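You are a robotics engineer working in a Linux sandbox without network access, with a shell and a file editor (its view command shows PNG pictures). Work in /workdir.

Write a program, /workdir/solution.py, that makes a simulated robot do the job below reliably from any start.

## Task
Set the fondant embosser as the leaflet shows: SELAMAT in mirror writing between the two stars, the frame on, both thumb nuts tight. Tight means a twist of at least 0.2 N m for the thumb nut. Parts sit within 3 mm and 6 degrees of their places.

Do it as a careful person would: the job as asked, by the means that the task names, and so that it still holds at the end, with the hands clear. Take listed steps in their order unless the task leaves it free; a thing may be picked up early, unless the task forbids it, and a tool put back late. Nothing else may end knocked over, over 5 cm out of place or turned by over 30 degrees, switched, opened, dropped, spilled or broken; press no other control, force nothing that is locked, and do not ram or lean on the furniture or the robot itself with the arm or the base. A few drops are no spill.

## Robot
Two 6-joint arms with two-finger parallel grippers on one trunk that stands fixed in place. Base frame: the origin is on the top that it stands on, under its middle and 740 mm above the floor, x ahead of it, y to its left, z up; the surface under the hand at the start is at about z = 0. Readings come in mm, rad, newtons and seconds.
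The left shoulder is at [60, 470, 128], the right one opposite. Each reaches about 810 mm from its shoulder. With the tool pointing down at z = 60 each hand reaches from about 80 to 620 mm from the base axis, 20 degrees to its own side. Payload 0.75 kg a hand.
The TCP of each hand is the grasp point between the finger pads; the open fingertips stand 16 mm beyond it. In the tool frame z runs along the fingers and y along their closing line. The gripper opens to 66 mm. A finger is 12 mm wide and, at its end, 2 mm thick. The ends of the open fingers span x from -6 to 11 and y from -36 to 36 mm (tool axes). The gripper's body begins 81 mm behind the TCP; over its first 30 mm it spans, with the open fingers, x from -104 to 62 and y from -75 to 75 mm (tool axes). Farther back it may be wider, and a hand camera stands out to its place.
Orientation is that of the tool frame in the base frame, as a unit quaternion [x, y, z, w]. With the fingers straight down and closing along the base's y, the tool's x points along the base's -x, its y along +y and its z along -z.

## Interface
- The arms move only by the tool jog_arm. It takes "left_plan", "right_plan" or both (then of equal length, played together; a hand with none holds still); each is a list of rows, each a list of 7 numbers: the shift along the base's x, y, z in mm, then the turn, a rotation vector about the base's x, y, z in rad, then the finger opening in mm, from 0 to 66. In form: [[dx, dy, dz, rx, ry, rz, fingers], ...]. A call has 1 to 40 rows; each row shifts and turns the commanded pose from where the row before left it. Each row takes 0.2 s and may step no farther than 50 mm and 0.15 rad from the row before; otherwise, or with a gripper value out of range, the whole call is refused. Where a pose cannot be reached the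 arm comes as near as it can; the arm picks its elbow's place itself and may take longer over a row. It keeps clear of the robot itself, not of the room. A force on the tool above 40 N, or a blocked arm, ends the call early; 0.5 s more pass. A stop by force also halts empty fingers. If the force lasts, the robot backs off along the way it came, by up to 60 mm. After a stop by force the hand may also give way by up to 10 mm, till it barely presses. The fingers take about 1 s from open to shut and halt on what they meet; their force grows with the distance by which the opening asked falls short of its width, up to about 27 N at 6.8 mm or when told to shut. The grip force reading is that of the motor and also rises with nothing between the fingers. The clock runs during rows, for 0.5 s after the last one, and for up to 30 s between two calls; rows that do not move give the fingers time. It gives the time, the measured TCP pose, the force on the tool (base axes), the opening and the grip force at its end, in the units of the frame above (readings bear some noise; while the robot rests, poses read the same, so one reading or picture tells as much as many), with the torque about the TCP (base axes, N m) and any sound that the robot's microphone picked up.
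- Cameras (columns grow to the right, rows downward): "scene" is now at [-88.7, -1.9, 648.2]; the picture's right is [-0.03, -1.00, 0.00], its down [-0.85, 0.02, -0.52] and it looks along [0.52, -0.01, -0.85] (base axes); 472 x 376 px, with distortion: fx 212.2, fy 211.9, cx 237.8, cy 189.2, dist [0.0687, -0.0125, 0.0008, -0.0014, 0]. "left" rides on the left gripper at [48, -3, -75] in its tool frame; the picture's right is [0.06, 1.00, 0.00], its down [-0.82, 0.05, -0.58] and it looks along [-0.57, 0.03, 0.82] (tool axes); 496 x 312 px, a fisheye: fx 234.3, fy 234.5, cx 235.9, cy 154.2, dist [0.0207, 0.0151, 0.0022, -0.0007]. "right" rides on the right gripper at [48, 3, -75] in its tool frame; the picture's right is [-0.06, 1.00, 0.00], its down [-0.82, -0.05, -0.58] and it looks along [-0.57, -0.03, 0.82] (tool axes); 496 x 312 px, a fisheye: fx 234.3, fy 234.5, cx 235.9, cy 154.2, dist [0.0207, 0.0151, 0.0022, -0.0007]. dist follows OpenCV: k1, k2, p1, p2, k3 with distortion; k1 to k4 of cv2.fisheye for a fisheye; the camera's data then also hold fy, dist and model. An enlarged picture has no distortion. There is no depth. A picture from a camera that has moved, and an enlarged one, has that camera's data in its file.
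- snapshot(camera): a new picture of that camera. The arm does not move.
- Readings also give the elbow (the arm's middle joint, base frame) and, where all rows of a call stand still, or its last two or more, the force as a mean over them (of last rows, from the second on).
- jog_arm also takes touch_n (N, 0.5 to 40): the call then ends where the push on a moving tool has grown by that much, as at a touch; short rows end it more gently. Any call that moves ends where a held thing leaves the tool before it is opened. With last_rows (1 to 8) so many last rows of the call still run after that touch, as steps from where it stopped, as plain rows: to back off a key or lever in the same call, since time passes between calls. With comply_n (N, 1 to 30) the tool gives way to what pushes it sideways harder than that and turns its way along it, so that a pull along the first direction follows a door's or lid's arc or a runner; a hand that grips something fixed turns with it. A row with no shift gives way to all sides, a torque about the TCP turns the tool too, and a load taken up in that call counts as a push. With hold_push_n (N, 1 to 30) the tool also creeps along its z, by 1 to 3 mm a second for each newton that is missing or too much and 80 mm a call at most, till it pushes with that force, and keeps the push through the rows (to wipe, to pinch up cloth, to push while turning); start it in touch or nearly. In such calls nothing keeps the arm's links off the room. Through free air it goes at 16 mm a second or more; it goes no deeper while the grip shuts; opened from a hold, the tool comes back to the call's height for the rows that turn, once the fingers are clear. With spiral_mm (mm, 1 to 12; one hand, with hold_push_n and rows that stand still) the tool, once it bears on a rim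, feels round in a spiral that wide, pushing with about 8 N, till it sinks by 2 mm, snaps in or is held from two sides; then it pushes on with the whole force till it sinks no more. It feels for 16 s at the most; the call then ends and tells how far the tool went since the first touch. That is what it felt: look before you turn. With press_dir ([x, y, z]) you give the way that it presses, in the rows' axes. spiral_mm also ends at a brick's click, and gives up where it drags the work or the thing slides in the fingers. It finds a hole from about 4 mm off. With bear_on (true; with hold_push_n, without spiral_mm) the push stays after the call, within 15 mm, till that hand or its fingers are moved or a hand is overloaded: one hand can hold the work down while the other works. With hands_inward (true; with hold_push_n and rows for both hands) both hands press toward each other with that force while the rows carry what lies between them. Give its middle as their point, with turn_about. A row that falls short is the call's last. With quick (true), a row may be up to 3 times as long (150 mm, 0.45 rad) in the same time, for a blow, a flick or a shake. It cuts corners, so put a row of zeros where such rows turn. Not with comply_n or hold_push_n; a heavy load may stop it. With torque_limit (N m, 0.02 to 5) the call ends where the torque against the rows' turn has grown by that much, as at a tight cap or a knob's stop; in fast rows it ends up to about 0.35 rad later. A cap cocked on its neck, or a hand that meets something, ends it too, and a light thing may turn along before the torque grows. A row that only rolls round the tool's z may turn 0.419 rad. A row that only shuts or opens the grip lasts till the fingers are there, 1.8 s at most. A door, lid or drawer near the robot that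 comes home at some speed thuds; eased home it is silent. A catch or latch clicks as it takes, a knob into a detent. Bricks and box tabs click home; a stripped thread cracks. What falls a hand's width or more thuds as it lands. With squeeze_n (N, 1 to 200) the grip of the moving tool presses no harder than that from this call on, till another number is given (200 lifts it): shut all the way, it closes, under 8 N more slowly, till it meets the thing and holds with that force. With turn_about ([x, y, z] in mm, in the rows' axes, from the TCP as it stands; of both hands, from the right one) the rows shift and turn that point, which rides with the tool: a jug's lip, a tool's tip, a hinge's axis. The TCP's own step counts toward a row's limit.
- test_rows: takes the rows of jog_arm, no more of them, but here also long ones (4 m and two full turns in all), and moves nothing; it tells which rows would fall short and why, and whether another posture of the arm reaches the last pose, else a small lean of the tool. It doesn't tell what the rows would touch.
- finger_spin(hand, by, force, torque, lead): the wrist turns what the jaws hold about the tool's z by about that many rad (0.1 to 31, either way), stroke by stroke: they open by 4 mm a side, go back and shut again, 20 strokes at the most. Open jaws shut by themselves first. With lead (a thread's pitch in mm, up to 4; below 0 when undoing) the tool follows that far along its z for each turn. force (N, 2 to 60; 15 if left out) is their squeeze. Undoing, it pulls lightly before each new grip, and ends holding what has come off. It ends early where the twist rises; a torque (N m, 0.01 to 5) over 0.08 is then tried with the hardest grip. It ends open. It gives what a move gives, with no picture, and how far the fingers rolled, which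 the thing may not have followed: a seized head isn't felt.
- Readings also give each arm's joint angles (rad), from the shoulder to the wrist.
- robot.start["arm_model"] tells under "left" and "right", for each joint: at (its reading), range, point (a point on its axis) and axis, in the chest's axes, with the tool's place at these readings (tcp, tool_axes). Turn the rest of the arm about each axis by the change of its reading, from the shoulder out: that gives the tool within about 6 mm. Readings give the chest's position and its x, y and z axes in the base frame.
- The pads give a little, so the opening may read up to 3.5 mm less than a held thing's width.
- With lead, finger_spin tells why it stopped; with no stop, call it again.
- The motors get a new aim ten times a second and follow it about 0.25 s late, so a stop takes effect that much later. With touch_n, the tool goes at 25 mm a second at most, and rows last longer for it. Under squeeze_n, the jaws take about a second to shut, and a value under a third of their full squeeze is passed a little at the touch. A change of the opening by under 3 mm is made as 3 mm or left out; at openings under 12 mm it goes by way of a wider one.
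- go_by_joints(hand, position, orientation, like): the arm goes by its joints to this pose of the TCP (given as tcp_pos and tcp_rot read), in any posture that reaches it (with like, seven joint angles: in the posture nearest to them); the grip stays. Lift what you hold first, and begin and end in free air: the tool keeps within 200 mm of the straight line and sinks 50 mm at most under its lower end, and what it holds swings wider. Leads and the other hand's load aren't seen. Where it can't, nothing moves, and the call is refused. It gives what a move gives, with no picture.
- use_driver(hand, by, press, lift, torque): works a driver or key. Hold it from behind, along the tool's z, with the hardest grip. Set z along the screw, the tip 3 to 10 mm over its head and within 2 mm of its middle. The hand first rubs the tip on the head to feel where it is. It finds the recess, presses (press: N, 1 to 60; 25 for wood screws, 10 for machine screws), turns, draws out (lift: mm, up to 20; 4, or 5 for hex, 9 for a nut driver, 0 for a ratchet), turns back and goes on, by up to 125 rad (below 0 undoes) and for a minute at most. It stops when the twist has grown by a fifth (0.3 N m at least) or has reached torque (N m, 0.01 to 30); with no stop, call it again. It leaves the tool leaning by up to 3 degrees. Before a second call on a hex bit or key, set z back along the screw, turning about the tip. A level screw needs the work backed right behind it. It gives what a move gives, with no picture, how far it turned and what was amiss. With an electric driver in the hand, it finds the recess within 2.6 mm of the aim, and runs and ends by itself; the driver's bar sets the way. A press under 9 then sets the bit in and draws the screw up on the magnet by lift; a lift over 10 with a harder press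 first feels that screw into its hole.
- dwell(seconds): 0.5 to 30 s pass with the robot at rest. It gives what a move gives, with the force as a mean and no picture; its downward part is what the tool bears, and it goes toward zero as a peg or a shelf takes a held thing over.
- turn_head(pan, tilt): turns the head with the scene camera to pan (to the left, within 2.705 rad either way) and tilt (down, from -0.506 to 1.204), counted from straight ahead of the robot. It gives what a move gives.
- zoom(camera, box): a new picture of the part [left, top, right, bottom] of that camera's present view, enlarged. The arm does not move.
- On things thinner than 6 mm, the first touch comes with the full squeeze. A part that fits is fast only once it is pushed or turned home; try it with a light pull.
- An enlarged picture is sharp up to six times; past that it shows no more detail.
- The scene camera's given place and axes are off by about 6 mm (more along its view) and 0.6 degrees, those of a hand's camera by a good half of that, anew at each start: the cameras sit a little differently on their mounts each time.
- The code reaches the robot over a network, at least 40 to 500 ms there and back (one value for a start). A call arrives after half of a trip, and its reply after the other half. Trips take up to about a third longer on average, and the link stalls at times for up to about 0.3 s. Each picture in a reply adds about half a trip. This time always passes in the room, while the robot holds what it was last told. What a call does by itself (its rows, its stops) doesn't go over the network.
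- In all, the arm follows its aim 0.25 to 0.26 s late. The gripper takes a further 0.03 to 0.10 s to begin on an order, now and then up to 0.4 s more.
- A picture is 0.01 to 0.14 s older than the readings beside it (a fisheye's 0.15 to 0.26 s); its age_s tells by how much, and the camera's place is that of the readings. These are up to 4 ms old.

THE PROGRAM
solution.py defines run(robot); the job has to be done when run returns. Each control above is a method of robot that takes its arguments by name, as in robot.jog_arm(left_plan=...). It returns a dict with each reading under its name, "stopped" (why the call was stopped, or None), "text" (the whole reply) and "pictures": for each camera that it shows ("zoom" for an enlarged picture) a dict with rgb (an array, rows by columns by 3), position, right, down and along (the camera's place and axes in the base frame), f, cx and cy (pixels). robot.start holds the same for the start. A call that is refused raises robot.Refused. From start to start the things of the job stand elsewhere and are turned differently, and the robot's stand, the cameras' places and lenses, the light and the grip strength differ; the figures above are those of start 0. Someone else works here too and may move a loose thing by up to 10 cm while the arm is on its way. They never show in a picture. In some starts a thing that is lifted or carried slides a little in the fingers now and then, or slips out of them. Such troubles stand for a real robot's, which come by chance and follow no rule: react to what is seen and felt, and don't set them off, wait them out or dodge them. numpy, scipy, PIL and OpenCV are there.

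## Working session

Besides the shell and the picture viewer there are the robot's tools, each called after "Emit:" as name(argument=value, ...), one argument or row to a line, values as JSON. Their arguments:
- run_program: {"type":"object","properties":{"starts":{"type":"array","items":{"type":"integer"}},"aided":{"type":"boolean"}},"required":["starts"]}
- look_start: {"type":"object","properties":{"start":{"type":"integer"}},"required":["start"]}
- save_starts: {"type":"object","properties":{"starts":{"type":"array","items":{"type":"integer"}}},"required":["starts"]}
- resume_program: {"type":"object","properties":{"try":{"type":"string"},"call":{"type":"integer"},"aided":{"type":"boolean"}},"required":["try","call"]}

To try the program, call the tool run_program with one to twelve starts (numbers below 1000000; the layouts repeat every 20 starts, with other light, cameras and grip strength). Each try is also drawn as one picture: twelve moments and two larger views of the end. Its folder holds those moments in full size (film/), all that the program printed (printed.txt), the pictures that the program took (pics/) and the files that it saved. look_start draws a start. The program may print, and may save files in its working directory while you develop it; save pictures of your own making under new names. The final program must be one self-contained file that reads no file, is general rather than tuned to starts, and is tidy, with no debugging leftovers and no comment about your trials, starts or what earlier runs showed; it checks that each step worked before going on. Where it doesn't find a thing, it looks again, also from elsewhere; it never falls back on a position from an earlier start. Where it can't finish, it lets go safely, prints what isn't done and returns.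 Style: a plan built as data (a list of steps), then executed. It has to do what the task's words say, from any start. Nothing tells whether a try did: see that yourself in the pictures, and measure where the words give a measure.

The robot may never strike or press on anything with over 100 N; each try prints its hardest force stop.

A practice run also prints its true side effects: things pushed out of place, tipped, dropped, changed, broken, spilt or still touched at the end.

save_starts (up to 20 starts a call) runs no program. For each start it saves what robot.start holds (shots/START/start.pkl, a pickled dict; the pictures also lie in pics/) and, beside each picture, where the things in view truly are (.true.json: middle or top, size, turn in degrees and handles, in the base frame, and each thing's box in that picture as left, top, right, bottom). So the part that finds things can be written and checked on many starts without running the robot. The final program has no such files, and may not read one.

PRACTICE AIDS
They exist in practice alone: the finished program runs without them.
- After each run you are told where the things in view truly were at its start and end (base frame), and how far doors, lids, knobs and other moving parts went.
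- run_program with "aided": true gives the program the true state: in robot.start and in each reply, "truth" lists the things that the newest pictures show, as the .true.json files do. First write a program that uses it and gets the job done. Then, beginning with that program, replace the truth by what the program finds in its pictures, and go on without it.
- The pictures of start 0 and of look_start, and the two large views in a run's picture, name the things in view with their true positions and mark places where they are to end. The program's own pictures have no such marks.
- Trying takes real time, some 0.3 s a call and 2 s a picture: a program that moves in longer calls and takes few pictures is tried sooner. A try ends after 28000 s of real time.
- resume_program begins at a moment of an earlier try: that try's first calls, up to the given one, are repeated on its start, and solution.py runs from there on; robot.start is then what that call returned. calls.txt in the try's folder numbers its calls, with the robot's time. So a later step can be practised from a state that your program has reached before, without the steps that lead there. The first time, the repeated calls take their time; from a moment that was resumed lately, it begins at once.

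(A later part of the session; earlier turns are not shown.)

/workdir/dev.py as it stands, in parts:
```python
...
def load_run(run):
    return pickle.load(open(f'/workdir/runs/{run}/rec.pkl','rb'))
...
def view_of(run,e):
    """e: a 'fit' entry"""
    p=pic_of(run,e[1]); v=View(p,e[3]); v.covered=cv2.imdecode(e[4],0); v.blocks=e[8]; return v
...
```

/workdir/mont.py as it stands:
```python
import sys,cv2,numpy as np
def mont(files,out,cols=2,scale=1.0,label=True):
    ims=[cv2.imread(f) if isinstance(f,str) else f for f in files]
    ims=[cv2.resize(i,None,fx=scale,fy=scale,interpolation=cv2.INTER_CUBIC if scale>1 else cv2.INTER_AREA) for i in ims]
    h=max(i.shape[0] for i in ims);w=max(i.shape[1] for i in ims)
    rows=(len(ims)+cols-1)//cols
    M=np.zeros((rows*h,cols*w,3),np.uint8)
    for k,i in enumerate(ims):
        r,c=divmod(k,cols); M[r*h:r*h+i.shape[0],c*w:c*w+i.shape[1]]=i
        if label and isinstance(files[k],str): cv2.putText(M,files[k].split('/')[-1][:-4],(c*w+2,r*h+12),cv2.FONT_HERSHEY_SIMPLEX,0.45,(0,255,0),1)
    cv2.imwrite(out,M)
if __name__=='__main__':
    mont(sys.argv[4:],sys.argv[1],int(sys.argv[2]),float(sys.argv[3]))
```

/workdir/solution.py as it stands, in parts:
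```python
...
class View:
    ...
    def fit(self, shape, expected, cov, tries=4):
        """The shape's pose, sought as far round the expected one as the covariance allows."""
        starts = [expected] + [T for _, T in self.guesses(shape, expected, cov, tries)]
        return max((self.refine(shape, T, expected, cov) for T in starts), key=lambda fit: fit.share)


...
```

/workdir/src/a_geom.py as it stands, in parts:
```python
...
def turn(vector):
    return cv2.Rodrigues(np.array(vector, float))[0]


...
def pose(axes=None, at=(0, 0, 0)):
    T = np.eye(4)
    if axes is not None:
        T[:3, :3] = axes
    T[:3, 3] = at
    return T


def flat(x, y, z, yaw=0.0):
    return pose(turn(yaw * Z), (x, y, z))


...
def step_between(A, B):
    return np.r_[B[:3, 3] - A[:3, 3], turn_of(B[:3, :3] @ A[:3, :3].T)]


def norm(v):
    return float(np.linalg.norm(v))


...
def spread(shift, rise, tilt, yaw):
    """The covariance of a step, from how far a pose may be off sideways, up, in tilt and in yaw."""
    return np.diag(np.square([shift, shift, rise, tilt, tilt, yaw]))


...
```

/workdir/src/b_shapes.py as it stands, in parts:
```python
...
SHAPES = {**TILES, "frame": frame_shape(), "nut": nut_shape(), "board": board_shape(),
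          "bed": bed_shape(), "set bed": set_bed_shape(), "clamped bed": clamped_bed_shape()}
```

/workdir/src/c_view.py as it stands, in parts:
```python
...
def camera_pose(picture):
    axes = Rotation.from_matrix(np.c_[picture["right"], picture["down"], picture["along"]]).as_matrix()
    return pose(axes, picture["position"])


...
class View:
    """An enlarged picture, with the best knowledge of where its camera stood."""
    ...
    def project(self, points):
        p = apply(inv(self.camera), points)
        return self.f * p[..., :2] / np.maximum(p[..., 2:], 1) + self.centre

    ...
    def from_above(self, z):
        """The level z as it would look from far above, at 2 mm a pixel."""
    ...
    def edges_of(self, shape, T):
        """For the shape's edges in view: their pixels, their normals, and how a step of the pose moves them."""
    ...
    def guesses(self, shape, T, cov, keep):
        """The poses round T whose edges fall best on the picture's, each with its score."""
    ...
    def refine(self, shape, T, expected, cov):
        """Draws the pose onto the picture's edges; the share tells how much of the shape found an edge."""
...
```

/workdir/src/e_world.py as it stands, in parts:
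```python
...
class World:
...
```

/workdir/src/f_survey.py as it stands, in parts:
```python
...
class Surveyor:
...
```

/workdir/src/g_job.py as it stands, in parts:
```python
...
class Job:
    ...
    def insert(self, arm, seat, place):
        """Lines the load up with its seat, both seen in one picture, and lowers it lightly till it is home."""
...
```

```bash
cd /workdir && cat src/g_job.py src/z_debug.py; cat dev.py build.py; cat tmp/s2.py; cat tmp/f_stub.py
```

```text
# ---------------------------------------------------------------- the job

HANDS_FREE, FIRST_LOOK = ("free_hands", "both hands"), ("survey", "the parts")
PLAN = [
    HANDS_FREE,
    FIRST_LOOK,
    ("calibrate", "left"),
    ("calibrate", "right"),
    *[("seat", seat) for seat in TILE_SEATS],
    ("survey", "the row of tiles"),
    ("seat", FRAME_SEAT),
    *[(verb, seat) for seat in NUT_SEATS for verb in ("seat", "tighten")],
    ("survey", "the finished embosser"),
]
TRIES = 3
STROKE_END, TWIST_WANTED, TWIST_ENOUGH = 2.7, 0.34, 0.26
NUT_GRIP = pose(DOWN, (0, 0, 21))


def name_of(step):
    return f"{step[0]} {getattr(step[1], 'name', step[1])}"


class Job:
    def __init__(self, robot):
        self.arms = {side: Arm(robot, side) for side in ("left", "right")}
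        self.world = World()
        self.surveyor = Surveyor(robot, self.world)
        self.out, self.finished = list(self.arms.values()), set()
        self.load = self.grip = None

    def open_steps(self):
        """A part counts as seated only for as long as it is seen to be."""
        return [step for step in PLAN if (self.world.at_seat(step[1]) is None if step[0] == "seat"
                                          else name_of(step) not in self.finished)]

    def do(self, step):
        note("STEP", name_of(step), SPY[0].n, SPY[0].time)  # DBG
        try:
            getattr(self, step[0])(step[1])
            self.finished.add(name_of(step))
        except Trouble as trouble:
            print(f"{name_of(step)}: {trouble}")
            note("TROUBLE", trouble)  # DBG
            self.finished -= {name_of(HANDS_FREE), name_of(FIRST_LOOK)}

    # the steps of the plan

    def free_hands(self, _):
        """Sets down whatever is still held, and parks the arms."""
        for arm in self.out:
            if self.load is not None and arm.opening == 0 and arm.width > 12:
                self.set_aside(arm)
        self.load = None
        self.park()

    def survey(self, _):
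        self.park()
        self.surveyor.survey()

    def calibrate(self, side):
        """Shows the hand's camera its own fingertips, and the bed from three sides."""
        arm, way = self.arms[side], 1 if side == "left" else -1
        self.park(but=arm)
        arm.opening, found = 38.0, False
        for x, y, z, yaw in ((0, 120, 190, -way), (-60, 90, 140, 0), (0, 70, 110, way), (-20, 150, 120, -way)):
            arm.goto(self.world.bed @ flat(x, way * y, z, yaw * np.pi / 2) @ pose(DOWN))
            view = arm.look()
            if not found:
                found, view = arm.find_fingertips(view), None
            if found:
                self.see_bed(arm, view or arm.look())
        if not found:
            raise Trouble("the camera doesn't show the fingertips")

    def seat(self, seat):
        """Takes the part one leg nearer to its seat. A part that is in the way or can't be read is stood up first."""
        world = self.world
        thing, fits = world.next_part(seat)
        goal = world.bed @ seat.pose
        leg = first_leg(world, self.arms.values(), thing, goal if fits else None)
        note("leg", thing.kind, leg.arm.side, leg.last, thing.pose[:3, 3], "tilt", np.degrees(tilt_of(thing.pose)), leg.end[:3, 3], "lean", np.degrees(np.arccos(-leg.grasp.pose[2, 2])), leg.grasp.width)  # DBG
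        if not self.pick(leg.arm, thing, leg.grasp):
            return
        if not leg.last:
            self.put_down(leg.arm, leg.end)
            return
        self.insert(leg.arm, seat, inv(world.bed) @ leg.end)
        self.let_go(leg.arm)
        self.see_on_bed(leg.arm, thing, spread(1.5, 3, 0.02, 0.02))
        note("  SEATED", offset_from(goal, thing))  # DBG

    def tighten(self, seat):
        """Runs the nut down stroke by stroke, till the wrist feels it tight and the camera sees it on the frame."""
        nut = self.world.at_seat(seat)
        arm = min(self.arms.values(), key=lambda arm: norm(arm.pivots[0] - nut.pose[:3, 3]))
        self.park(but=arm)
        if norm(arm.tool[:3, 3] - nut.pose[:3, 3]) > 30:
            self.travel(arm, aloft(nut.pose @ NUT_GRIP), 39)
            self.see(arm, nut, nut.doubt + arm.doubt(nut.pose[:3, 3]))
        twist = 0
        for _ in range(14):
            if twist < TWIST_ENOUGH:
                arm.relax()
                arm.roll(-STROKE_END)
            seen = self.see_on_bed(arm, nut, spread(2, 2, 0.01, 0.001))
            height = offset_from(self.world.bed @ seat.pose, nut)[2]
            tool = flat(*seen[:3, 3], yaw_of(arm.tool @ inv(NUT_GRIP))) @ NUT_GRIP
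            note("  NUT", height, twist, step_between(arm.tool, tool))  # DBG
            if twist >= TWIST_ENOUGH:
                if height > 1.5:
                    raise Trouble("the nut jams above the frame")
                return
            if norm(arm.tool[:3, 3] - tool[:3, 3]) > 8:
                arm.goto(raised(tool, 2), stride=10)
            arm.settle(tool, np.eye(4), (0.8, 1.2, 0.025, 1), tries=5)
            arm.grip(0)
            arm.lower(1)
            if arm.roll(STROKE_END, 14 if height > 2 else 40, torque_limit=0.15):
                twist = arm.twist_home(TWIST_WANTED)
            arm.grip(39)
        raise Trouble("the nut doesn't get tight")

    # looking with a hand

    def see_bed(self, arm, view):
        """The bed's pose as this hand has it; the sight also mends what is known of the arm's fault."""
        bed, (shape, parts) = self.world.bed, self.world.bed_now()
        view = view.behind(self.world.blocks(*parts), arm.fingers())
        fit = view.fit(shape, bed, arm.doubt(bed[:3, 3]), 2 if arm.sights else 10)
        note("  bed", SPY[0].n, fit.share, step_between(arm.tool, bed @ inv(fit.pose) @ arm.tool))  # DBG
        if fit.share < (0.5 if len(arm.sights) > 3 else 0.6):
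            raise Trouble("the bed is not where it was")
        seen = inv(arm.tool) @ fit.pose
        arm.learn(fit, bed)
        if len(arm.sights) > 3:
            self.world.move_bed(arm.tool @ seen)
        return arm.tool @ seen

    def see(self, arm, thing, cov, view=None):
        """Mends the thing's pose from a picture of the hand's camera."""
        if view is None:
            view = arm.look(apply(thing.pose, corners(np.add(thing.shape.bounds, [[-20], [20]]))))
        fit = view.behind(self.world.covers(thing), arm.fingers()).fit(thing.shape, thing.pose, cov)
        note("  see", thing.kind, SPY[0].n, fit.share, step_between(thing.pose, fit.pose))  # DBG
        if fit.share < 0.58:
            raise Trouble("the part is not where it was")
        thing.pose = fit.pose

    def see_on_bed(self, arm, thing, cov):
        """Measures the thing against the bed, both in one picture, and gives its pose as this hand has it."""
        view = arm.look()
        self.see(arm, thing, cov, view)
        from_hand = inv(arm.tool) @ thing.pose
        bed = self.see_bed(arm, view)
        thing.pose = self.world.bed @ inv(bed) @ arm.tool @ from_hand
        return arm.tool @ from_hand

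    def see_load(self, arm):
        """Measures how the load sits in the fingers, and gives the picture."""
        view = arm.look()
        self.load.pose = arm.tool @ self.grip
        self.see(arm, self.load, spread(2.5, 2.5, 0.07, 0.02), view)
        self.grip = inv(arm.tool) @ self.load.pose
        return view

    # moving

    def park(self, but=None):
        for arm in self.out:
            if arm is not but:
                self.travel(arm, flat(300, np.sign(arm.pivots[0][1]) * 390, 300) @ pose(DOWN), 66)
        self.out = [but] if but else []

    def travel(self, arm, end, opening=None):
        """Goes up, across and down to the pose. The fingers change only up there, and the hand turns only away from
        the leaflet and the trunk."""
        if arm.tool[2, 3] < CLEAR_HEIGHT - 10:
            arm.goto(moved(arm.tool, 20 * way_out(arm.tool)), aloft(arm.tool))
        if opening is not None:
            arm.opening = float(opening)
        high = [arm.tool, end if end[2, 3] >= CLEAR_HEIGHT else aloft(end)]
        farthest = 340 if self.load is not None and self.load.kind == "frame" else 420
        inner = [moved(T, (np.clip(T[0, 3], 200, farthest) - T[0, 3],)) for T in high]
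        stops = high[:1]
        for T in (*inner, high[1], end):
            if T is end or norm(step_between(stops[-1], T)) > 3 and arm.joints_for(T) is not None:
                stops.append(T)
        arm.goto(*stops[1:])

    def pick(self, arm, thing, grasp):
        """Looks at the thing from above and from close by, then grips it, unless it lies otherwise than planned."""
        self.park(but=arm)
        planned = thing.pose
        self.travel(arm, aloft(planned @ grasp.pose), grasp.width + SPARE_OPENING)
        self.see(arm, thing, thing.doubt + arm.doubt(planned[:3, 3]))
        thing.doubt = SURE
        if norm(step_between(planned, thing.pose)[3:]) > 0.15 or thing in self.world.seated():
            return False
        tool = thing.pose @ grasp.pose
        arm.goto(moved(tool, 26 * way_out(tool)), stride=25)
        self.see(arm, thing, SURE)
        tool = thing.pose @ grasp.pose
        arm.settle(moved(tool, 22 * way_out(tool)), np.eye(4), (1.2, 3, 0.025, 0.025), tries=3)
        arm.goto(moved(tool, 1.5 * way_out(tool)), stride=10)
        arm.settle(tool, np.eye(4), (1.3, 1.0, 0.02, 0.03), tries=4)
        self.spare = arm.opening
        arm.grip(0)
        note("  width", arm.width)  # DBG
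        if not -4.5 < arm.width - grasp.width < 2:
            arm.grip(self.spare)
            raise Trouble("the fingers missed the part")
        self.load, self.grip = thing, inv(arm.tool) @ thing.pose
        self.grip[1, 3] = inv(grasp.pose)[1, 3]
        return True

    def let_go(self, arm):
        self.load.pose = arm.tool @ self.grip
        arm.grip(self.spare)
        self.load = None

    def put_down(self, arm, end):
        thing = self.load
        self.travel(arm, raised(end, 18) @ inv(self.grip))
        self.see_load(arm)
        arm.goto(raised(end, 4) @ inv(self.grip), stride=10)
        arm.settle(end, self.grip, (2.5, 1.5, 0.03, 0.06), above=3, tries=3)
        arm.lower((arm.tool @ self.grip)[2, 3] - end[2, 3] + 2)
        self.let_go(arm)
        thing.pose = self.world.fallen(thing)
        arm.goto(moved(arm.tool, 20 * way_out(arm.tool)), aloft(arm.tool), stride=25)
        self.see(arm, thing, spread(3, 1.5, 0.01, 0.05))

    def set_aside(self, arm):
        """Lowers the load onto a free place, as it hangs, and lets go."""
        spot = self.world.place_aside(self.load, arm)
        T = arm.tool @ self.grip
        T = moved(T, spot - (T[0, 3], T[1, 3], apply(T, corners(self.load.shape.bounds))[:, 2].min()))
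        self.travel(arm, raised(T, 10) @ inv(self.grip))
        arm.lower(12)
        self.let_go(arm)

    def insert(self, arm, seat, place):
        """Lines the load up with its seat, both seen in one picture, and lowers it lightly till it is home."""
        foot = corners(self.load.shape.bounds)[::2]
        self.travel(arm, raised(self.world.bed @ place, seat.rim + seat.hover) @ inv(self.grip))
        for _ in range(14):
            goal = self.see_bed(arm, self.see_load(arm)) @ place
            held = arm.tool @ self.grip
            height, highest = held[2, 3] - goal[2, 3], apply(inv(goal) @ held, foot)[:, 2].max()
            note("  OFF", step_between(goal, held), highest)  # DBG
            if height < seat.home:
                return
            if height > seat.rim + 10:
                arm.goto(raised(goal, seat.rim + 5) @ inv(self.grip), stride=10)
            elif highest > seat.rim - 0.5:
                if height < seat.rim + 2:
                    arm.lower(height - seat.rim - 4)
                arm.settle(raised(goal, seat.rim), self.grip, seat.slack, above=4, tries=6)
                arm.lower((arm.tool @ self.grip)[2, 3] - goal[2, 3] - seat.rim + 5)
            elif highest > max(14, height + 4):
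                arm.goto(raised(goal, 19) @ inv(self.grip), stride=5, free=False)
            elif height > 12:
                arm.wiggle_to(raised(goal, 8) @ inv(self.grip))
            elif height > 5:
                arm.goto(raised(goal, -1) @ inv(self.grip), stride=5, free=False)
            else:
                arm.lower(height + 2)
        raise Trouble("the part doesn't go home")


def run(robot):
    job, tries = Job(robot), collections.Counter()
    while steps := job.open_steps():
        tries[name_of(steps[0])] += 1
        if tries[name_of(steps[0])] > (3 * TRIES if steps[0] in PLAN[:2] else TRIES) or SPY[0].n > MAXCALLS:
            job.do(HANDS_FREE)
            print("Not done:", "; ".join(name_of(step) for step in job.open_steps()))
            return
        job.do(steps[0])
    print("The embosser is set.")
import pickle, time
np.set_printoptions(precision=2, suppress=True, linewidth=170)
REC, NOTES = [], open("notes.txt", "w")
def note(*a):
    print(*[np.round(x, 2) if isinstance(x, float) else np.r_[x[:3], np.degrees(x[3:])] if isinstance(x, np.ndarray) and x.shape == (6,) else x for x in a], file=NOTES, flush=True)
def record(*a):
    REC.append(copy.deepcopy(a))
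def dump():
    pickle.dump(REC, open("rec.pkl", "wb"))
class Spy:
    def __init__(s, r): s.r = r; s.start = r.start; s.Refused = r.Refused; s.n = 0; s.pics = 0; s.truth = s.first_truth = r.start.get("truth"); s.time = 0
    def patch(s):
        s.start = dict(s.start); s.start["pictures"] = dict(s.start.get("pictures") or {})
        for c in ("left", "right", "scene"):
            if c not in s.start["pictures"]: s.start["pictures"][c] = s.snapshot(camera=c)["pictures"][c]
        if STATIC: s.first_truth = STATIC
    def __getattr__(s, name):
        def call(**kw):
            r = getattr(s.r, name)(**kw); s.n += 1; s.time = r.get("time", s.time)
            if r.get("pictures"): s.pics += 1
            if r.get("truth"): s.truth = r["truth"]
            if r.get("stopped"): note("STOPPED", s.n, name, r["stopped"])
            if name not in ("jog_arm", "zoom"): note("CALL", s.n, name, kw, r["text"][:600].split("time")[0])
            record("call", s.n, name, kw, {k: v for k, v in r.items() if k != "pictures"})
            return r
        return call
_fit = View.fit
def _spied(self, shape, expected, cov, tries=4):
    f = _fit(self, shape, expected, cov, tries)
    name = next((k for k, v in SHAPES.items() if v is shape), "other")
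    record("fit", SPY[0].n, name, self.camera, cv2.imencode(".png", self.covered)[1], expected, cov, tuple(f), self.blocks)
    return f
View.fit = _spied
SPY = []
MAXCALLS = 900
_run = run
def run(robot):
    SPY.append(Spy(robot)); t = time.process_time(); SPY[0].patch()
    try:
        _run(SPY[0])
    finally:
        dump(); print("calls", SPY[0].n, "pictures", SPY[0].pics, "cpu", round(time.process_time() - t))
import glob,pickle,json,time,sys
for f in sorted(glob.glob('/workdir/src/[a-y]_*.py')): exec(compile(open(f).read(),f,'exec'))
from mont import mont
np.set_printoptions(precision=2,suppress=True,linewidth=170)
def draw(v,shape,T,im=None,col=(0,255,0)):
    im=v.rgb[...,::-1].copy() if im is None else im
    for u in v.edges_of(shape,T)[0]: cv2.circle(im,(int(round(u[0]*16)),int(round(u[1]*16))),12,col,-1,cv2.LINE_AA,4)
    return im
import os
def load_run(run):
    return pickle.load(open(f'/workdir/runs/{run}/rec.pkl','rb'))
@functools.cache
def _pics(run):
    ns=[e[1] for e in load_run(run) if e[0]=='call' and e[2]=='zoom']
    fs=sorted(glob.glob(f'/workdir/runs/{run}/pics/*_zoom.png'),key=lambda f:int(os.path.basename(f).split('_')[0]))
    return dict(zip(ns,fs))
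def pic_of(run,n):
    f=_pics(run)[n]; p=json.load(open(f[:-4]+'.json')); p['rgb']=cv2.imread(f)[...,::-1].copy(); return p
def view_of(run,e):
    """e: a 'fit' entry"""
    p=pic_of(run,e[1]); v=View(p,e[3]); v.covered=cv2.imdecode(e[4],0); v.blocks=e[8]; return v
def big(v,items,box=None,k=3):
    im=cv2.resize(v.rgb[...,::-1],None,fx=k,fy=k,interpolation=cv2.INTER_CUBIC)
    for (shape,T,col) in items:
        for u in v.edges_of(shape,T)[0]: cv2.circle(im,(int(round(((u[0]+.5)*k-.5)*16)),int(round(((u[1]+.5)*k-.5)*16))),18,col,-1,cv2.LINE_AA,4)
    return im if box is None else im[box[1]*k:box[3]*k,box[0]*k:box[2]*k]
import glob,sys
# python3 build.py dev|final [extra files replacing the job]
mode=sys.argv[1]; extra=sys.argv[2:]
parts=[f for f in sorted(glob.glob('/workdir/src/[a-y]_*.py'))]+extra
if mode=='dev': parts.append('/workdir/src/z_debug.py')
s='\n\n\n'.join(open(f).read().strip('\n') for f in parts)+'\n'
import os,json
if mode=='dev': s+='STATIC = %r\n'%(json.load(open('/workdir/shots/%s/pics/000_scene.true.json'%os.environ['S']))['things'][-3:] if 'S' in os.environ else None)
if mode=='final': s=''.join(l for l in s.splitlines(True) if not l.rstrip().endswith('# DBG'))
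open('/workdir/solution.py','w').write(s); compile(s,'solution.py','exec'); print(len(s.splitlines()),'lines')
import sys; sys.path.insert(0,'/workdir')
from dev import *
import builtins
def note(*a): print(*[np.round(x, 2) if isinstance(x, float) else np.r_[x[:3], np.degrees(x[3:])] if isinstance(x, np.ndarray) and x.shape == (6,) else x for x in a])
import dev; dev.note=note; dev.record=lambda *a:None
for run in ['029_start2','030_start2']+['031_start%d'%s for s in (23,25,26,27,30,37)]:
    d=pickle.load(open(f'runs/{run}/pano.pkl','rb')); p=d['pano']
    k=1300/p['f']; p={**p,'rgb':cv2.resize(p['rgb'],None,fx=k,fy=k),'f':1300,'cx':(p['cx']+.5)*k-.5,'cy':(p['cy']+.5)*k-.5}
    v=View(p,camera_pose(p)); w=World(); S=Surveyor(None,w); t=time.time()
    print(run,d['pano']['f'],[(x['centre'][:2],x['yaw']) for x in d['first'][-3:]])
    S.find_board(v); S.find_bed(v); S.find_leaflet(v)
    print('leaflet',apply(w.leaflet[0],(0,0,0))+97*turn(yaw_of(w.leaflet[0])*Z)@X,np.degrees(yaw_of(w.leaflet[0]))-90,time.time()-t)
class Surveyor:
    def __init__(self, robot, world): self.robot, self.world = robot, world
    def survey(self):
        self.robot.snapshot(camera='scene'); w=self.world; w.things=[]
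        for t in self.robot.truth+self.robot.first_truth[-3:]:
            n=t['name']; c=t['centre']; yaw=np.radians(t['yaw']+90)
            if 'bed' in n: w.bed=flat(c[0],c[1],14,yaw)
            if 'board' in n: w.board=flat(c[0],c[1],0,yaw)
            if 'leaflet' in n: w.leaflet=(flat(c[0],c[1],0,yaw)@pose(turn(0.35*Y),(-97,0,0)),((0,-210,0),(100,210,285)))
            if 'frame' in n: w.things.append(Thing('frame',flat(c[0],c[1],c[2]-4,yaw)))
            if 'nut' in n: w.things.append(Thing('nut',flat(c[0],c[1],c[2]-10,0)))
            if 'tile' in n and t['tilt']<3: w.things.append(Thing({'star tile':'*'}.get(n,n[7].upper()),flat(c[0],c[1],c[2]-12,yaw)))
```

```bash
cd /workdir && python3 - <<'E'
import pickle,cv2,numpy as np
for r in ['031_start23','031_start37']:
    d=pickle.load(open(f'runs/{r}/pano.pkl','rb')); p=d['pano']; print(p['rgb'].shape,p['f'])
    cv2.imwrite(f'tmp/{r}.png',p['rgb'][...,::-1])
    for t in d['first']: print({k:v for k,v in t.items() if k in('name','centre','yaw','tilt','size')})
print(d['first'][0])
E
```

```text
(860, 2785, 3) 1401.0
{'name': 'star tile', 'centre': [230.0, 279.0, 26.0], 'size': [20.0, 34.0, 24.0], 'yaw': -94.0, 'tilt': 0}
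{'name': 'letter t tile', 'centre': [162.0, -291.0, 20.0], 'size': [20.0, 34.0, 24.0], 'yaw': -117.0, 'tilt': 33}
{'name': 'letter a tile', 'centre': [372.0, -38.0, 26.0], 'size': [20.0, 34.0, 24.0], 'yaw': 179.0, 'tilt': 0}
{'name': 'letter m tile', 'centre': [312.0, -243.0, 26.0], 'size': [20.0, 34.0, 24.0], 'yaw': 110.0, 'tilt': 0}
{'name': 'letter a tile', 'centre': [182.0, 22.0, 26.0], 'size': [20.0, 34.0, 24.0], 'yaw': -135.0, 'tilt': 0}
{'name': 'letter l tile', 'centre': [273.0, -362.0, 26.0], 'size': [20.0, 34.0, 24.0], 'yaw': -111.0, 'tilt': 0}
{'name': 'letter e tile', 'centre': [347.0, 187.0, 26.0], 'size': [20.0, 34.0, 24.0], 'yaw': -77.0, 'tilt': 0}
{'name': 'letter s tile', 'centre': [501.0, 231.0, 10.0], 'size': [20.0, 34.0, 24.0], 'yaw': -5.0, 'tilt': 90}
{'name': 'star tile', 'centre': [353.0, -339.0, 26.0], 'size': [20.0, 34.0, 24.0], 'yaw': -31.0, 'tilt': 0}
{'name': 'clamp frame', 'centre': [425.0, -35.0, 28.0], 'size': [310.0, 52.0, 8.0], 'yaw': -90.0, 'tilt': 0}
{'name': 'thumb nut', 'centre': [435.0, -223.0, 24.0], 'size': [27.0, 27.0, 20.0], 'yaw': -10.0, 'tilt': 0}
{'name': 'thumb nut', 'centre': [425.0, -310.0, 24.0], 'size': [27.0, 27.0, 20.0], 'yaw': 180.0, 'tilt': 0}
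{'name': 'embosser bed', 'centre': [305.0, -35.0, 34.0], 'size': [320.0, 80.0, 41.0], 'yaw': -90.0, 'tilt': 0}
{'name': 'embosser work board', 'centre': [325.0, -35.0, 12.0], 'size': [840.0, 300.0, 24.0], 'yaw': -90.0, 'tilt': 0}
{'name': 'fondant embosser leaflet', 'centre': [626.0, -64.0, 133.0], 'size': [420.0, 193.0, 265.0], 'yaw': -80.0, 'tilt': 0}
(814, 2649, 3) 1321.1999999999998
{'name': 'star tile', 'centre': [177.0, 102.0, 26.0], 'size': [20.0, 34.0, 24.0], 'yaw': 175.0, 'tilt': 0}
{'name': 'letter t tile', 'centre': [219.0, -22.0, 26.0], 'size': [20.0, 34.0, 24.0], 'yaw': 82.0, 'tilt': 0}
{'name': 'letter a tile', 'centre': [301.0, 231.0, 26.0], 'size': [20.0, 34.0, 24.0], 'yaw': 94.0, 'tilt': 0}
{'name': 'letter m tile', 'centre': [330.0, -176.0, 26.0], 'size': [20.0, 34.0, 24.0], 'yaw': 179.0, 'tilt': 0}
{'name': 'letter a tile', 'centre': [234.0, 126.0, 26.0], 'size': [20.0, 34.0, 24.0], 'yaw': -20.0, 'tilt': 0}
{'name': 'letter l tile', 'centre': [201.0, -161.0, 26.0], 'size': [20.0, 34.0, 24.0], 'yaw': 38.0, 'tilt': 0}
{'name': 'letter e tile', 'centre': [506.0, 298.0, 10.0], 'size': [20.0, 34.0, 24.0], 'yaw': 135.0, 'tilt': 90}
{'name': 'letter s tile', 'centre': [399.0, 374.0, 26.0], 'size': [20.0, 34.0, 24.0], 'yaw': 55.0, 'tilt': 0}
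{'name': 'star tile', 'centre': [442.0, -357.0, 26.0], 'size': [20.0, 34.0, 24.0], 'yaw': 81.0, 'tilt': 0}
{'name': 'clamp frame', 'centre': [425.0, 15.0, 28.0], 'size': [310.0, 52.0, 8.0], 'yaw': -90.0, 'tilt': 0}
{'name': 'thumb nut', 'centre': [429.0, -176.0, 24.0], 'size': [27.0, 27.0, 20.0], 'yaw': -136.0, 'tilt': 0}
{'name': 'thumb nut', 'centre': [425.0, -241.0, 24.0], 'size': [27.0, 27.0, 20.0], 'yaw': 60.0, 'tilt': 0}
{'name': 'embosser bed', 'centre': [305.0, 15.0, 34.0], 'size': [320.0, 80.0, 41.0], 'yaw': -90.0, 'tilt': 0}
{'name': 'embosser work board', 'centre': [325.0, 15.0, 12.0], 'size': [840.0, 300.0, 24.0], 'yaw': -90.0, 'tilt': 0}
{'name': 'fondant embosser leaflet', 'centre': [602.0, 54.0, 133.0], 'size': [420.0, 193.0, 265.0], 'yaw': -94.0, 'tilt': 0}
{'name': 'star tile', 'centre': [177.0, 102.0, 26.0], 'size': [20.0, 34.0, 24.0], 'yaw': 175.0, 'tilt': 0, 'foot_top_z': [14.0, 39.0]}
```

View /workdir/tmp/031_start23.png

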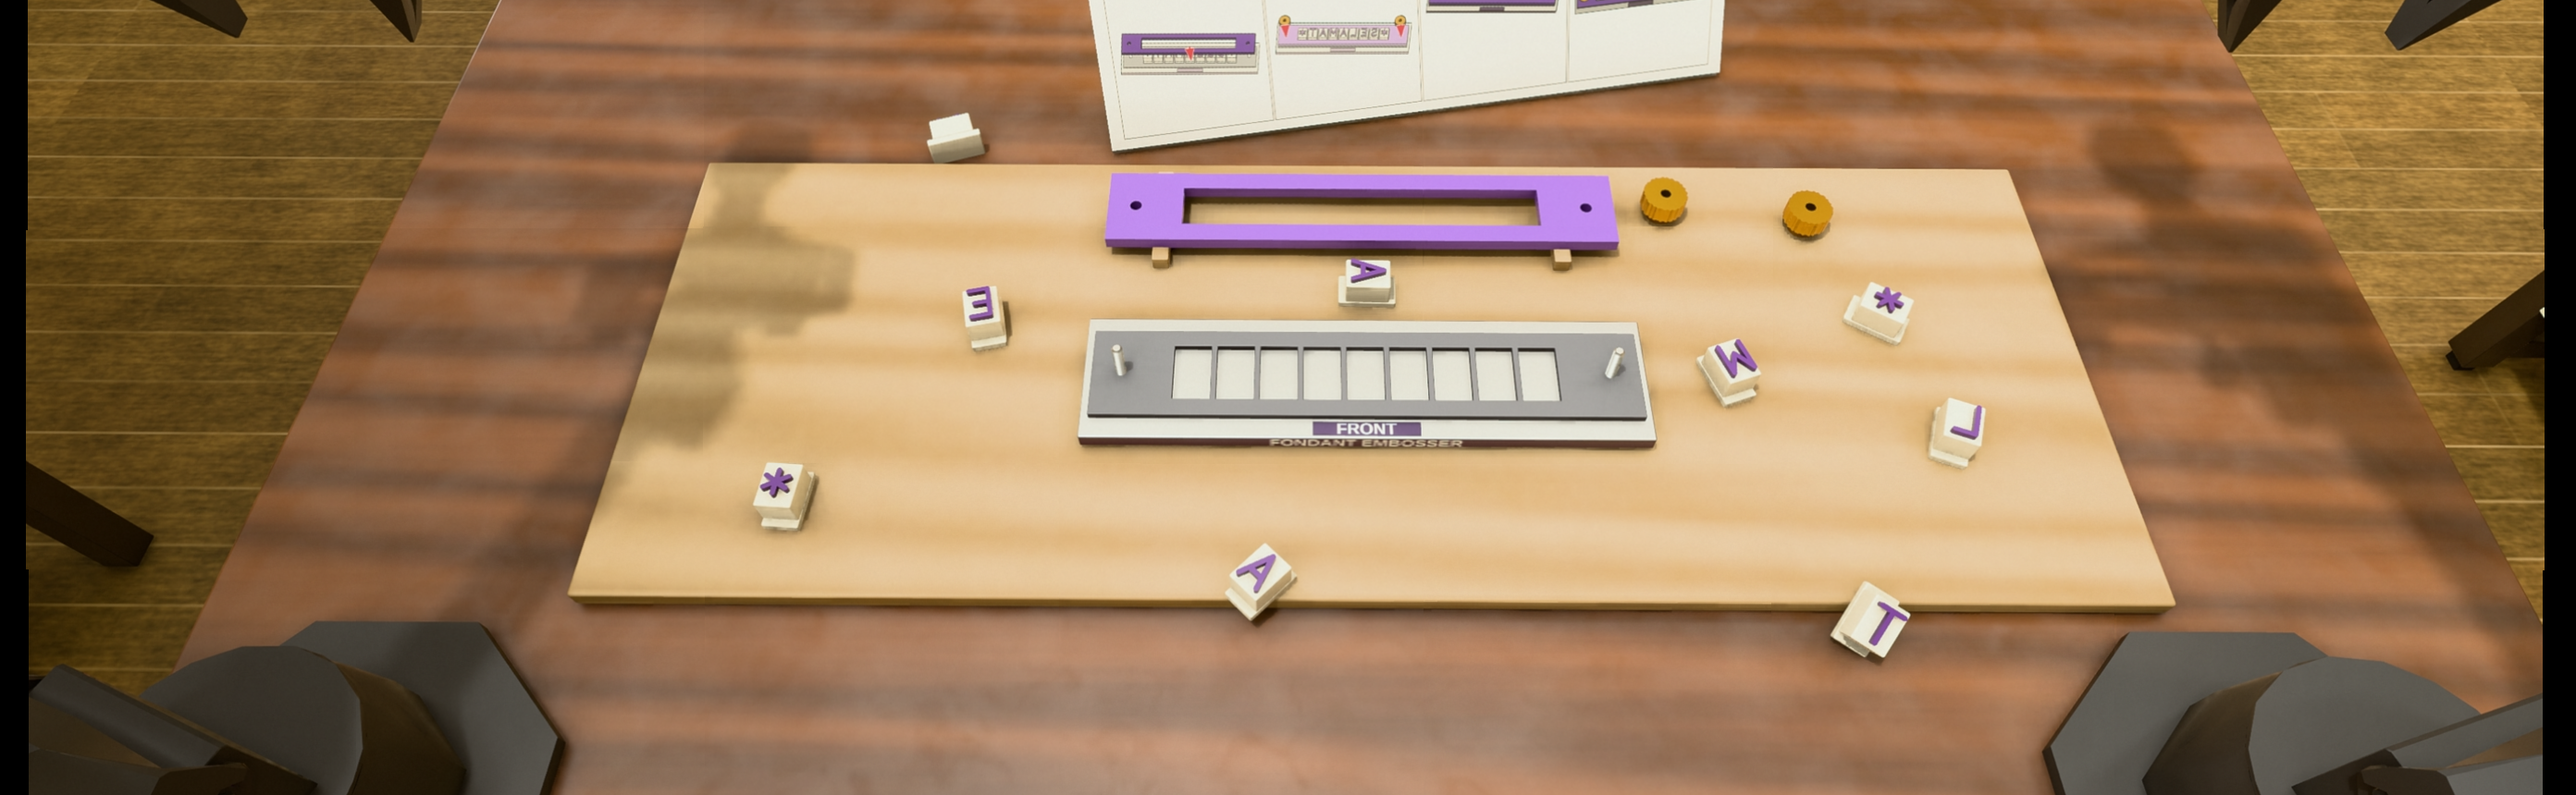

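View /workdir/tmp/031_start37.png

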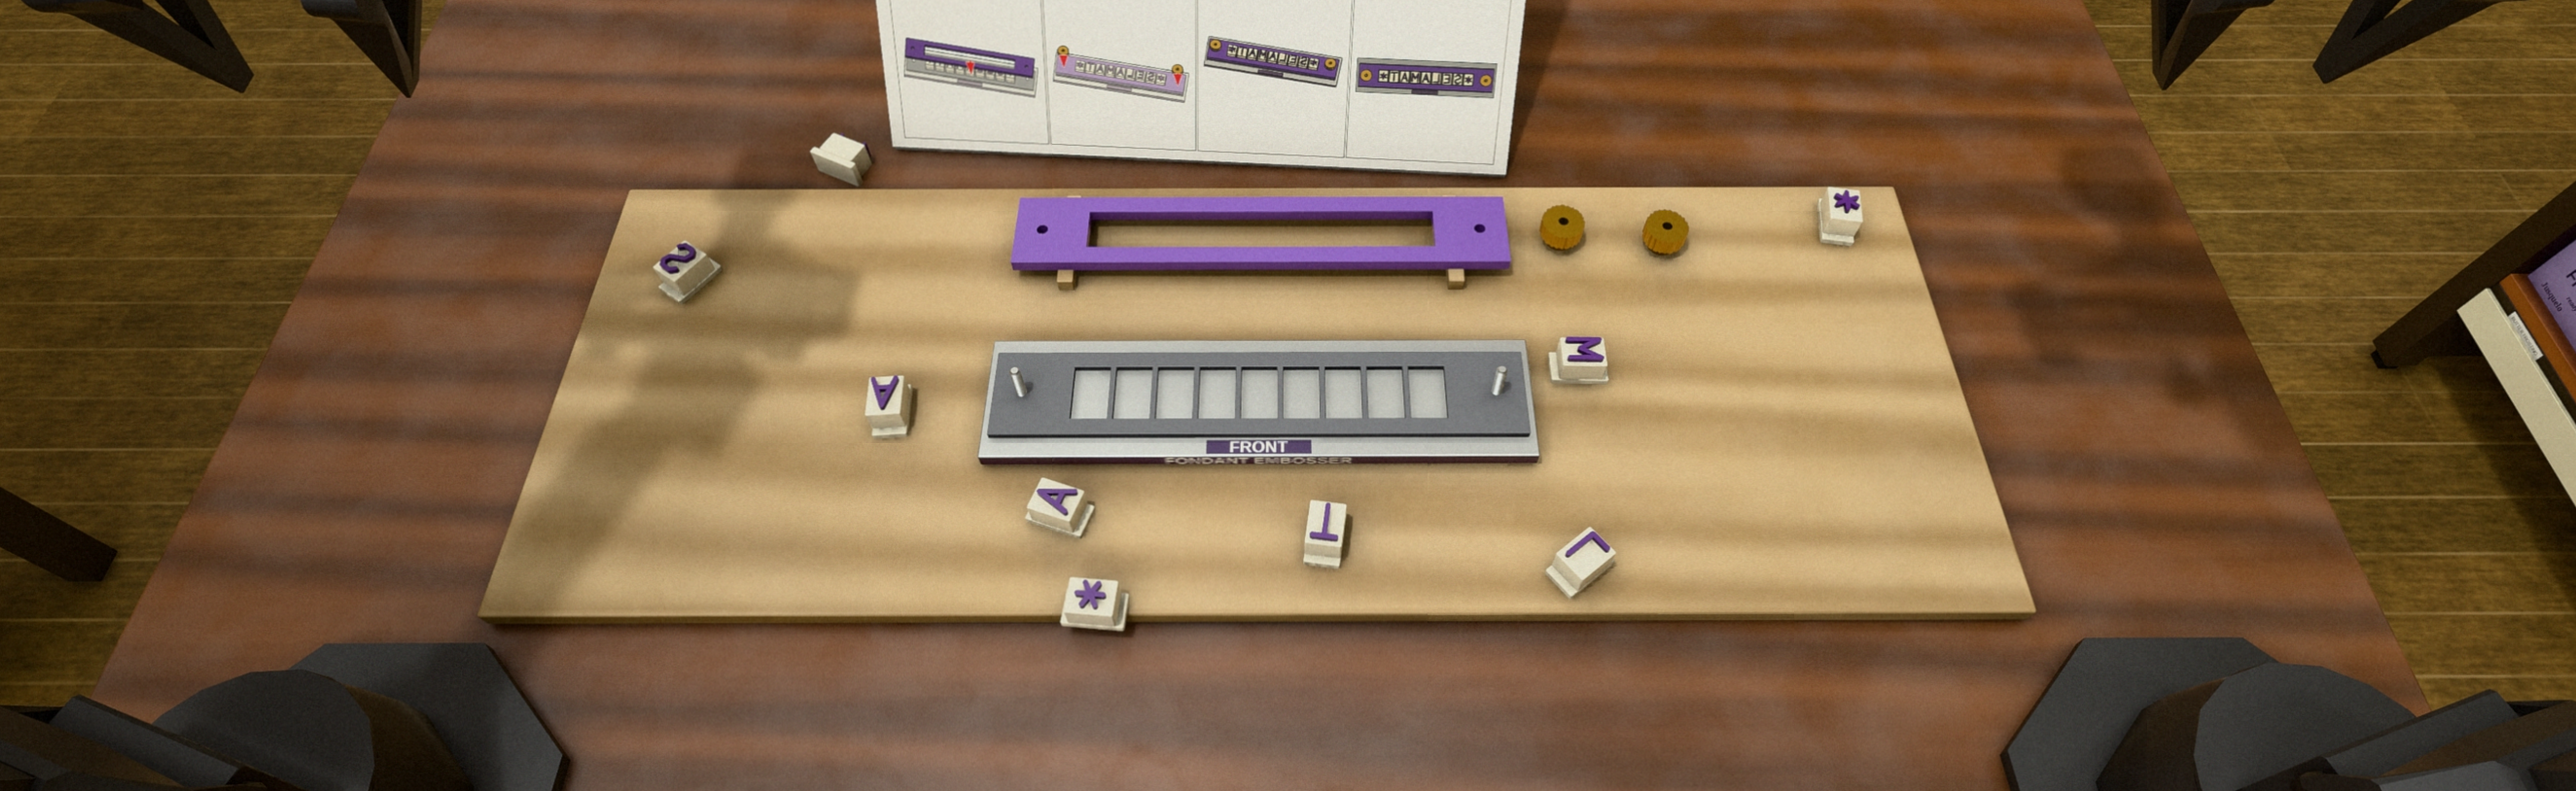

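```bash
cd /workdir && cat > tmp/common.py <<'E'
import sys; sys.path.insert(0,'/workdir')
from dev import *
import dev
def note(*a): print(*[np.round(x, 2) if isinstance(x, float) else np.r_[x[:3], np.degrees(x[3:])] if isinstance(x, np.ndarray) and x.shape == (6,) else x for x in a])
dev.note=note; dev.record=lambda *a:None
RUNS=['029_start2','030_start2']+['031_start%d'%s for s in (23,25,26,27,30,37)]
def pano(run):
    d=pickle.load(open(f'/workdir/runs/{run}/pano.pkl','rb')); p=d['pano']
    k=1300/p['f']; p={**p,'rgb':cv2.resize(p['rgb'],None,fx=k,fy=k),'f':1300,'cx':(p['cx']+.5)*k-.5,'cy':(p['cy']+.5)*k-.5}
    return View(p,camera_pose(p)),d
E
cat > tmp/s3.py <<'E'
from common import *
for run in RUNS[2:]:
    v,d=pano(run); w=World(); S=Surveyor(None,w); sh=SHAPES['board']
    top=v.from_above(14)
    found = [g for yaw in np.arange(-4, 5) * 0.3 for g in top.guesses(sh, flat(*MIDDLE, 0, yaw), spread(70, 0.1, 1e-4, 0.12), 3)]
    fits = [top.fit(sh, T, spread(8, 0.1, 1e-4, 0.03), 2) for _, T in sorted(found, key=lambda f: -f[0])[:8]]
    f=max(fits,key=lambda f:f.share); note(run,f.share,step_between(np.eye(4),f.pose))
    cov=spread(6, 8, 0.015, 0.01)
    res=[(s,v.refine(sh,T,f.pose,cov)) for s,T in v.guesses(sh,f.pose,cov,12)]
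    for s,g in sorted(res,key=lambda r:-r[1].share)[:4]: note('  ',float(s),[r[0] for r in res].index(s),g.share,step_between(np.eye(4),g.pose))
E
cd tmp && python3 s3.py
```

```text
031_start23 0.86 [324.67 -43.27  -0.     0.    -0.    -0.47]
   0.51 10 0.81 [324.71 -43.34   0.22   0.06   0.12  -0.44]
   0.54 5 0.81 [324.71 -43.34   0.22   0.06   0.12  -0.44]
   0.6 0 0.81 [324.71 -43.34   0.22   0.05   0.12  -0.44]
   0.57 3 0.81 [324.71 -43.34   0.22   0.06   0.12  -0.44]
031_start25 0.67 [317.48 -31.07  -0.    -0.    -0.    -0.25]
   0.62 0 0.71 [322.4  -27.08  -7.49   0.24   0.18  -0.11]
   0.55 5 0.7 [317.41 -29.4   -3.12   0.18  -0.35  -0.14]
   0.52 10 0.69 [316.33 -23.28  -1.26   0.33  -0.11  -0.04]
   0.58 2 0.68 [319.45 -27.3   -6.66   0.22  -0.84  -0.11]
031_start26 0.69 [312.84 -20.19   0.    -0.    -0.    -0.24]
   0.57 3 0.7 [323.97 -28.56 -10.2    0.17   0.32  -0.14]
   0.61 0 0.69 [323.98 -28.53 -10.21   0.16   0.32  -0.14]
   0.51 11 0.67 [315.39 -35.14   0.41   0.19   0.61  -0.13]
   0.59 1 0.67 [315.59 -21.07   0.17   0.11   0.59  -0.18]
031_start27 0.68 [324.51 -49.91  -0.    -0.    -0.    -0.5 ]
   0.52 11 0.76 [331.03 -43.29 -10.14  -0.06  -0.23  -0.52]
   0.63 0 0.76 [331.04 -43.28 -10.14  -0.06  -0.23  -0.52]
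   0.53 7 0.71 [327.01 -47.79  -3.39   0.04   0.67  -0.45]
   0.62 1 0.69 [325.44 -49.53  -0.76   0.01   1.06  -0.46]
031_start30 0.7 [312.45 -43.35   0.     0.     0.    -0.29]
   0.55 3 0.82 [322.48 -37.45  -9.88   0.19  -0.04  -0.16]
   0.56 2 0.82 [322.48 -37.44  -9.88   0.18  -0.04  -0.16]
   0.48 11 0.75 [320.92 -35.    -7.09   0.11   0.35  -0.2 ]
   0.57 1 0.74 [319.73 -40.68  -5.09   0.25   0.62  -0.12]
031_start37 0.72 [306.3   31.72  -0.    -0.     0.     0.13]
   0.51 2 0.71 [316.87  28.35  -8.56   0.01   2.19   0.15]
   0.47 7 0.7 [318.94  38.16 -12.27   0.02   1.69   0.15]
   0.46 10 0.66 [313.37  28.55  -6.49  -0.13   1.36   0.05]
   0.53 0 0.66 [315.83  25.96 -10.8   -0.17   0.76   0.01]
```

```bash
cd /workdir/tmp && cat > s3.py <<'E'
from common import *
v,d=pano(RUNS[-1]); w=World(); S=Surveyor(None,w); sh=SHAPES['board']
T=pose(turn(np.radians([0.01,2.19,0.15])),(316.87,28.35,-8.56))
im=v.rgb[...,::-1].copy()
for u in v.edges_of(sh,T)[0]: cv2.circle(im,tuple(np.round(u).astype(int).tolist()),2,(0,255,0),-1)
cv2.imwrite('a.png',im[130:700,400:2150])
for k in range(5):
    T0=flat(316,18,-10+3*k); cov=spread(6, 8, 0.015, 0.01)
    g=v.fit(sh,T0,cov,8); note(g.share,step_between(np.eye(4),g.pose))
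E
python3 s3.py
```

```text
0.81 [325.44  17.23 -23.71  -0.01   0.1    0.13]
0.81 [325.44  17.24 -23.7   -0.01   0.1    0.13]
0.81 [325.44  17.24 -23.69  -0.01   0.1    0.13]
0.81 [325.43  17.24 -23.69  -0.01   0.1    0.13]
0.81 [325.43  17.24 -23.69  -0.01   0.1    0.13]
```

View /workdir/tmp/a.png

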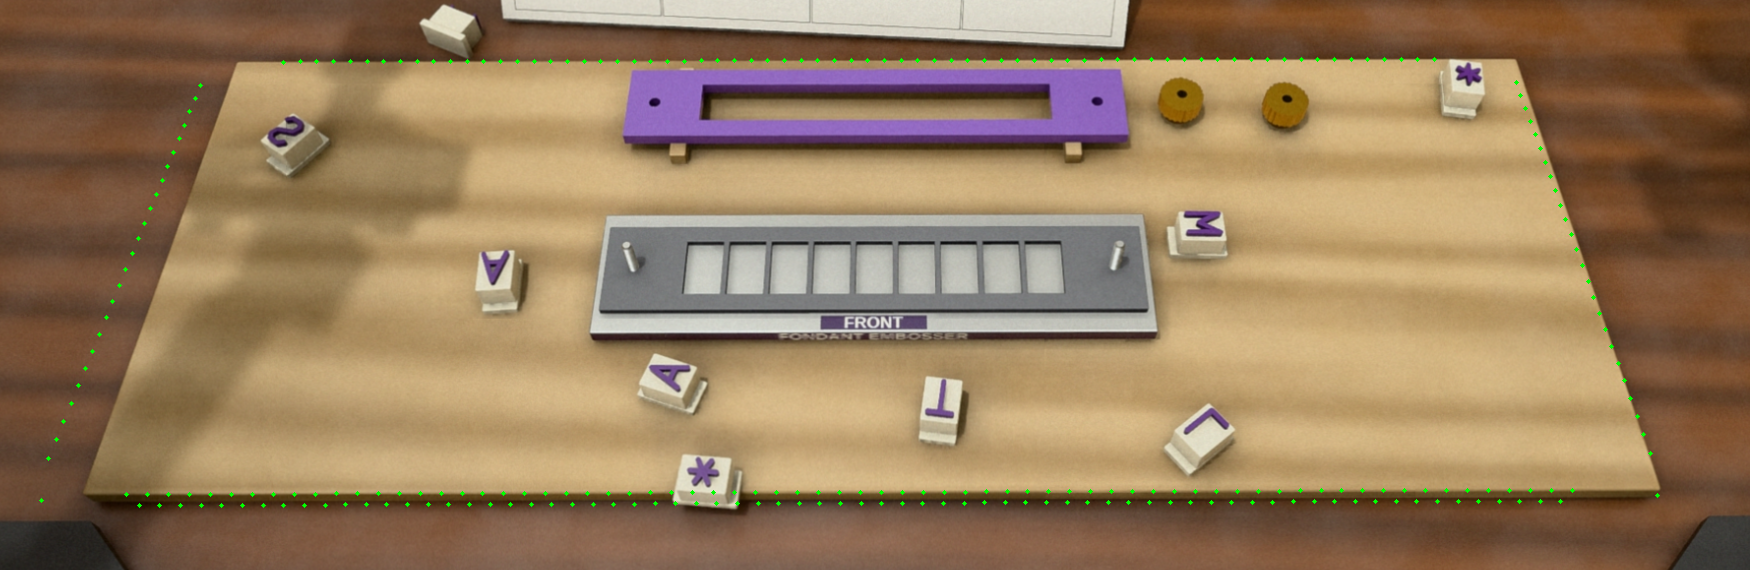

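```bash
cd /workdir/tmp && cat > s4.py <<'E'
from common import *
run='023_start2'
R=load_run(run); F=[e for e in R if e[0]=='fit' and e[2]=='nut']
print([(e[1],round(e[7][1],2)) for e in F])
ims=[]
for e in F[:8]:
    v=view_of(run,e); T=e[7][0]; c=v.project(T[:3,3]+10*Z).astype(int)
    r=int(v.f*28/norm(v.camera[:3,3]-T[:3,3]))
    im=np.pad(v.rgb[...,::-1],((200,200),(200,200),(0,0)))[200+c[1]-r:200+c[1]+r,200+c[0]-r:200+c[0]+r]
    ims.append(cv2.resize(im,(300,300),interpolation=cv2.INTER_CUBIC))
cv2.imwrite('a.png',np.vstack([np.hstack(ims[:4]),np.hstack(ims[4:8])]))
E
python3 s4.py
```

```text
[(32, 0.75), (34, 0.77), (43, 0.77), (48, 0.76), (51, 0.68), (53, 0.71), (64, 0.76), (66, 0.75), (74, 0.77), (76, 0.76), (78, 0.75), (80, 0.74), (86, 0.75), (91, 0.76), (97, 0.76), (102, 0.75), (108, 0.78), (114, 0.76), (119, 0.76), (124, 0.74), (131, 0.75), (136, 0.75), (141, 0.74), (148, 0.78), (150, 0.74), (156, 0.78), (164, 0.79), (166, 0.77), (168, 0.74), (177, 0.4)]
```

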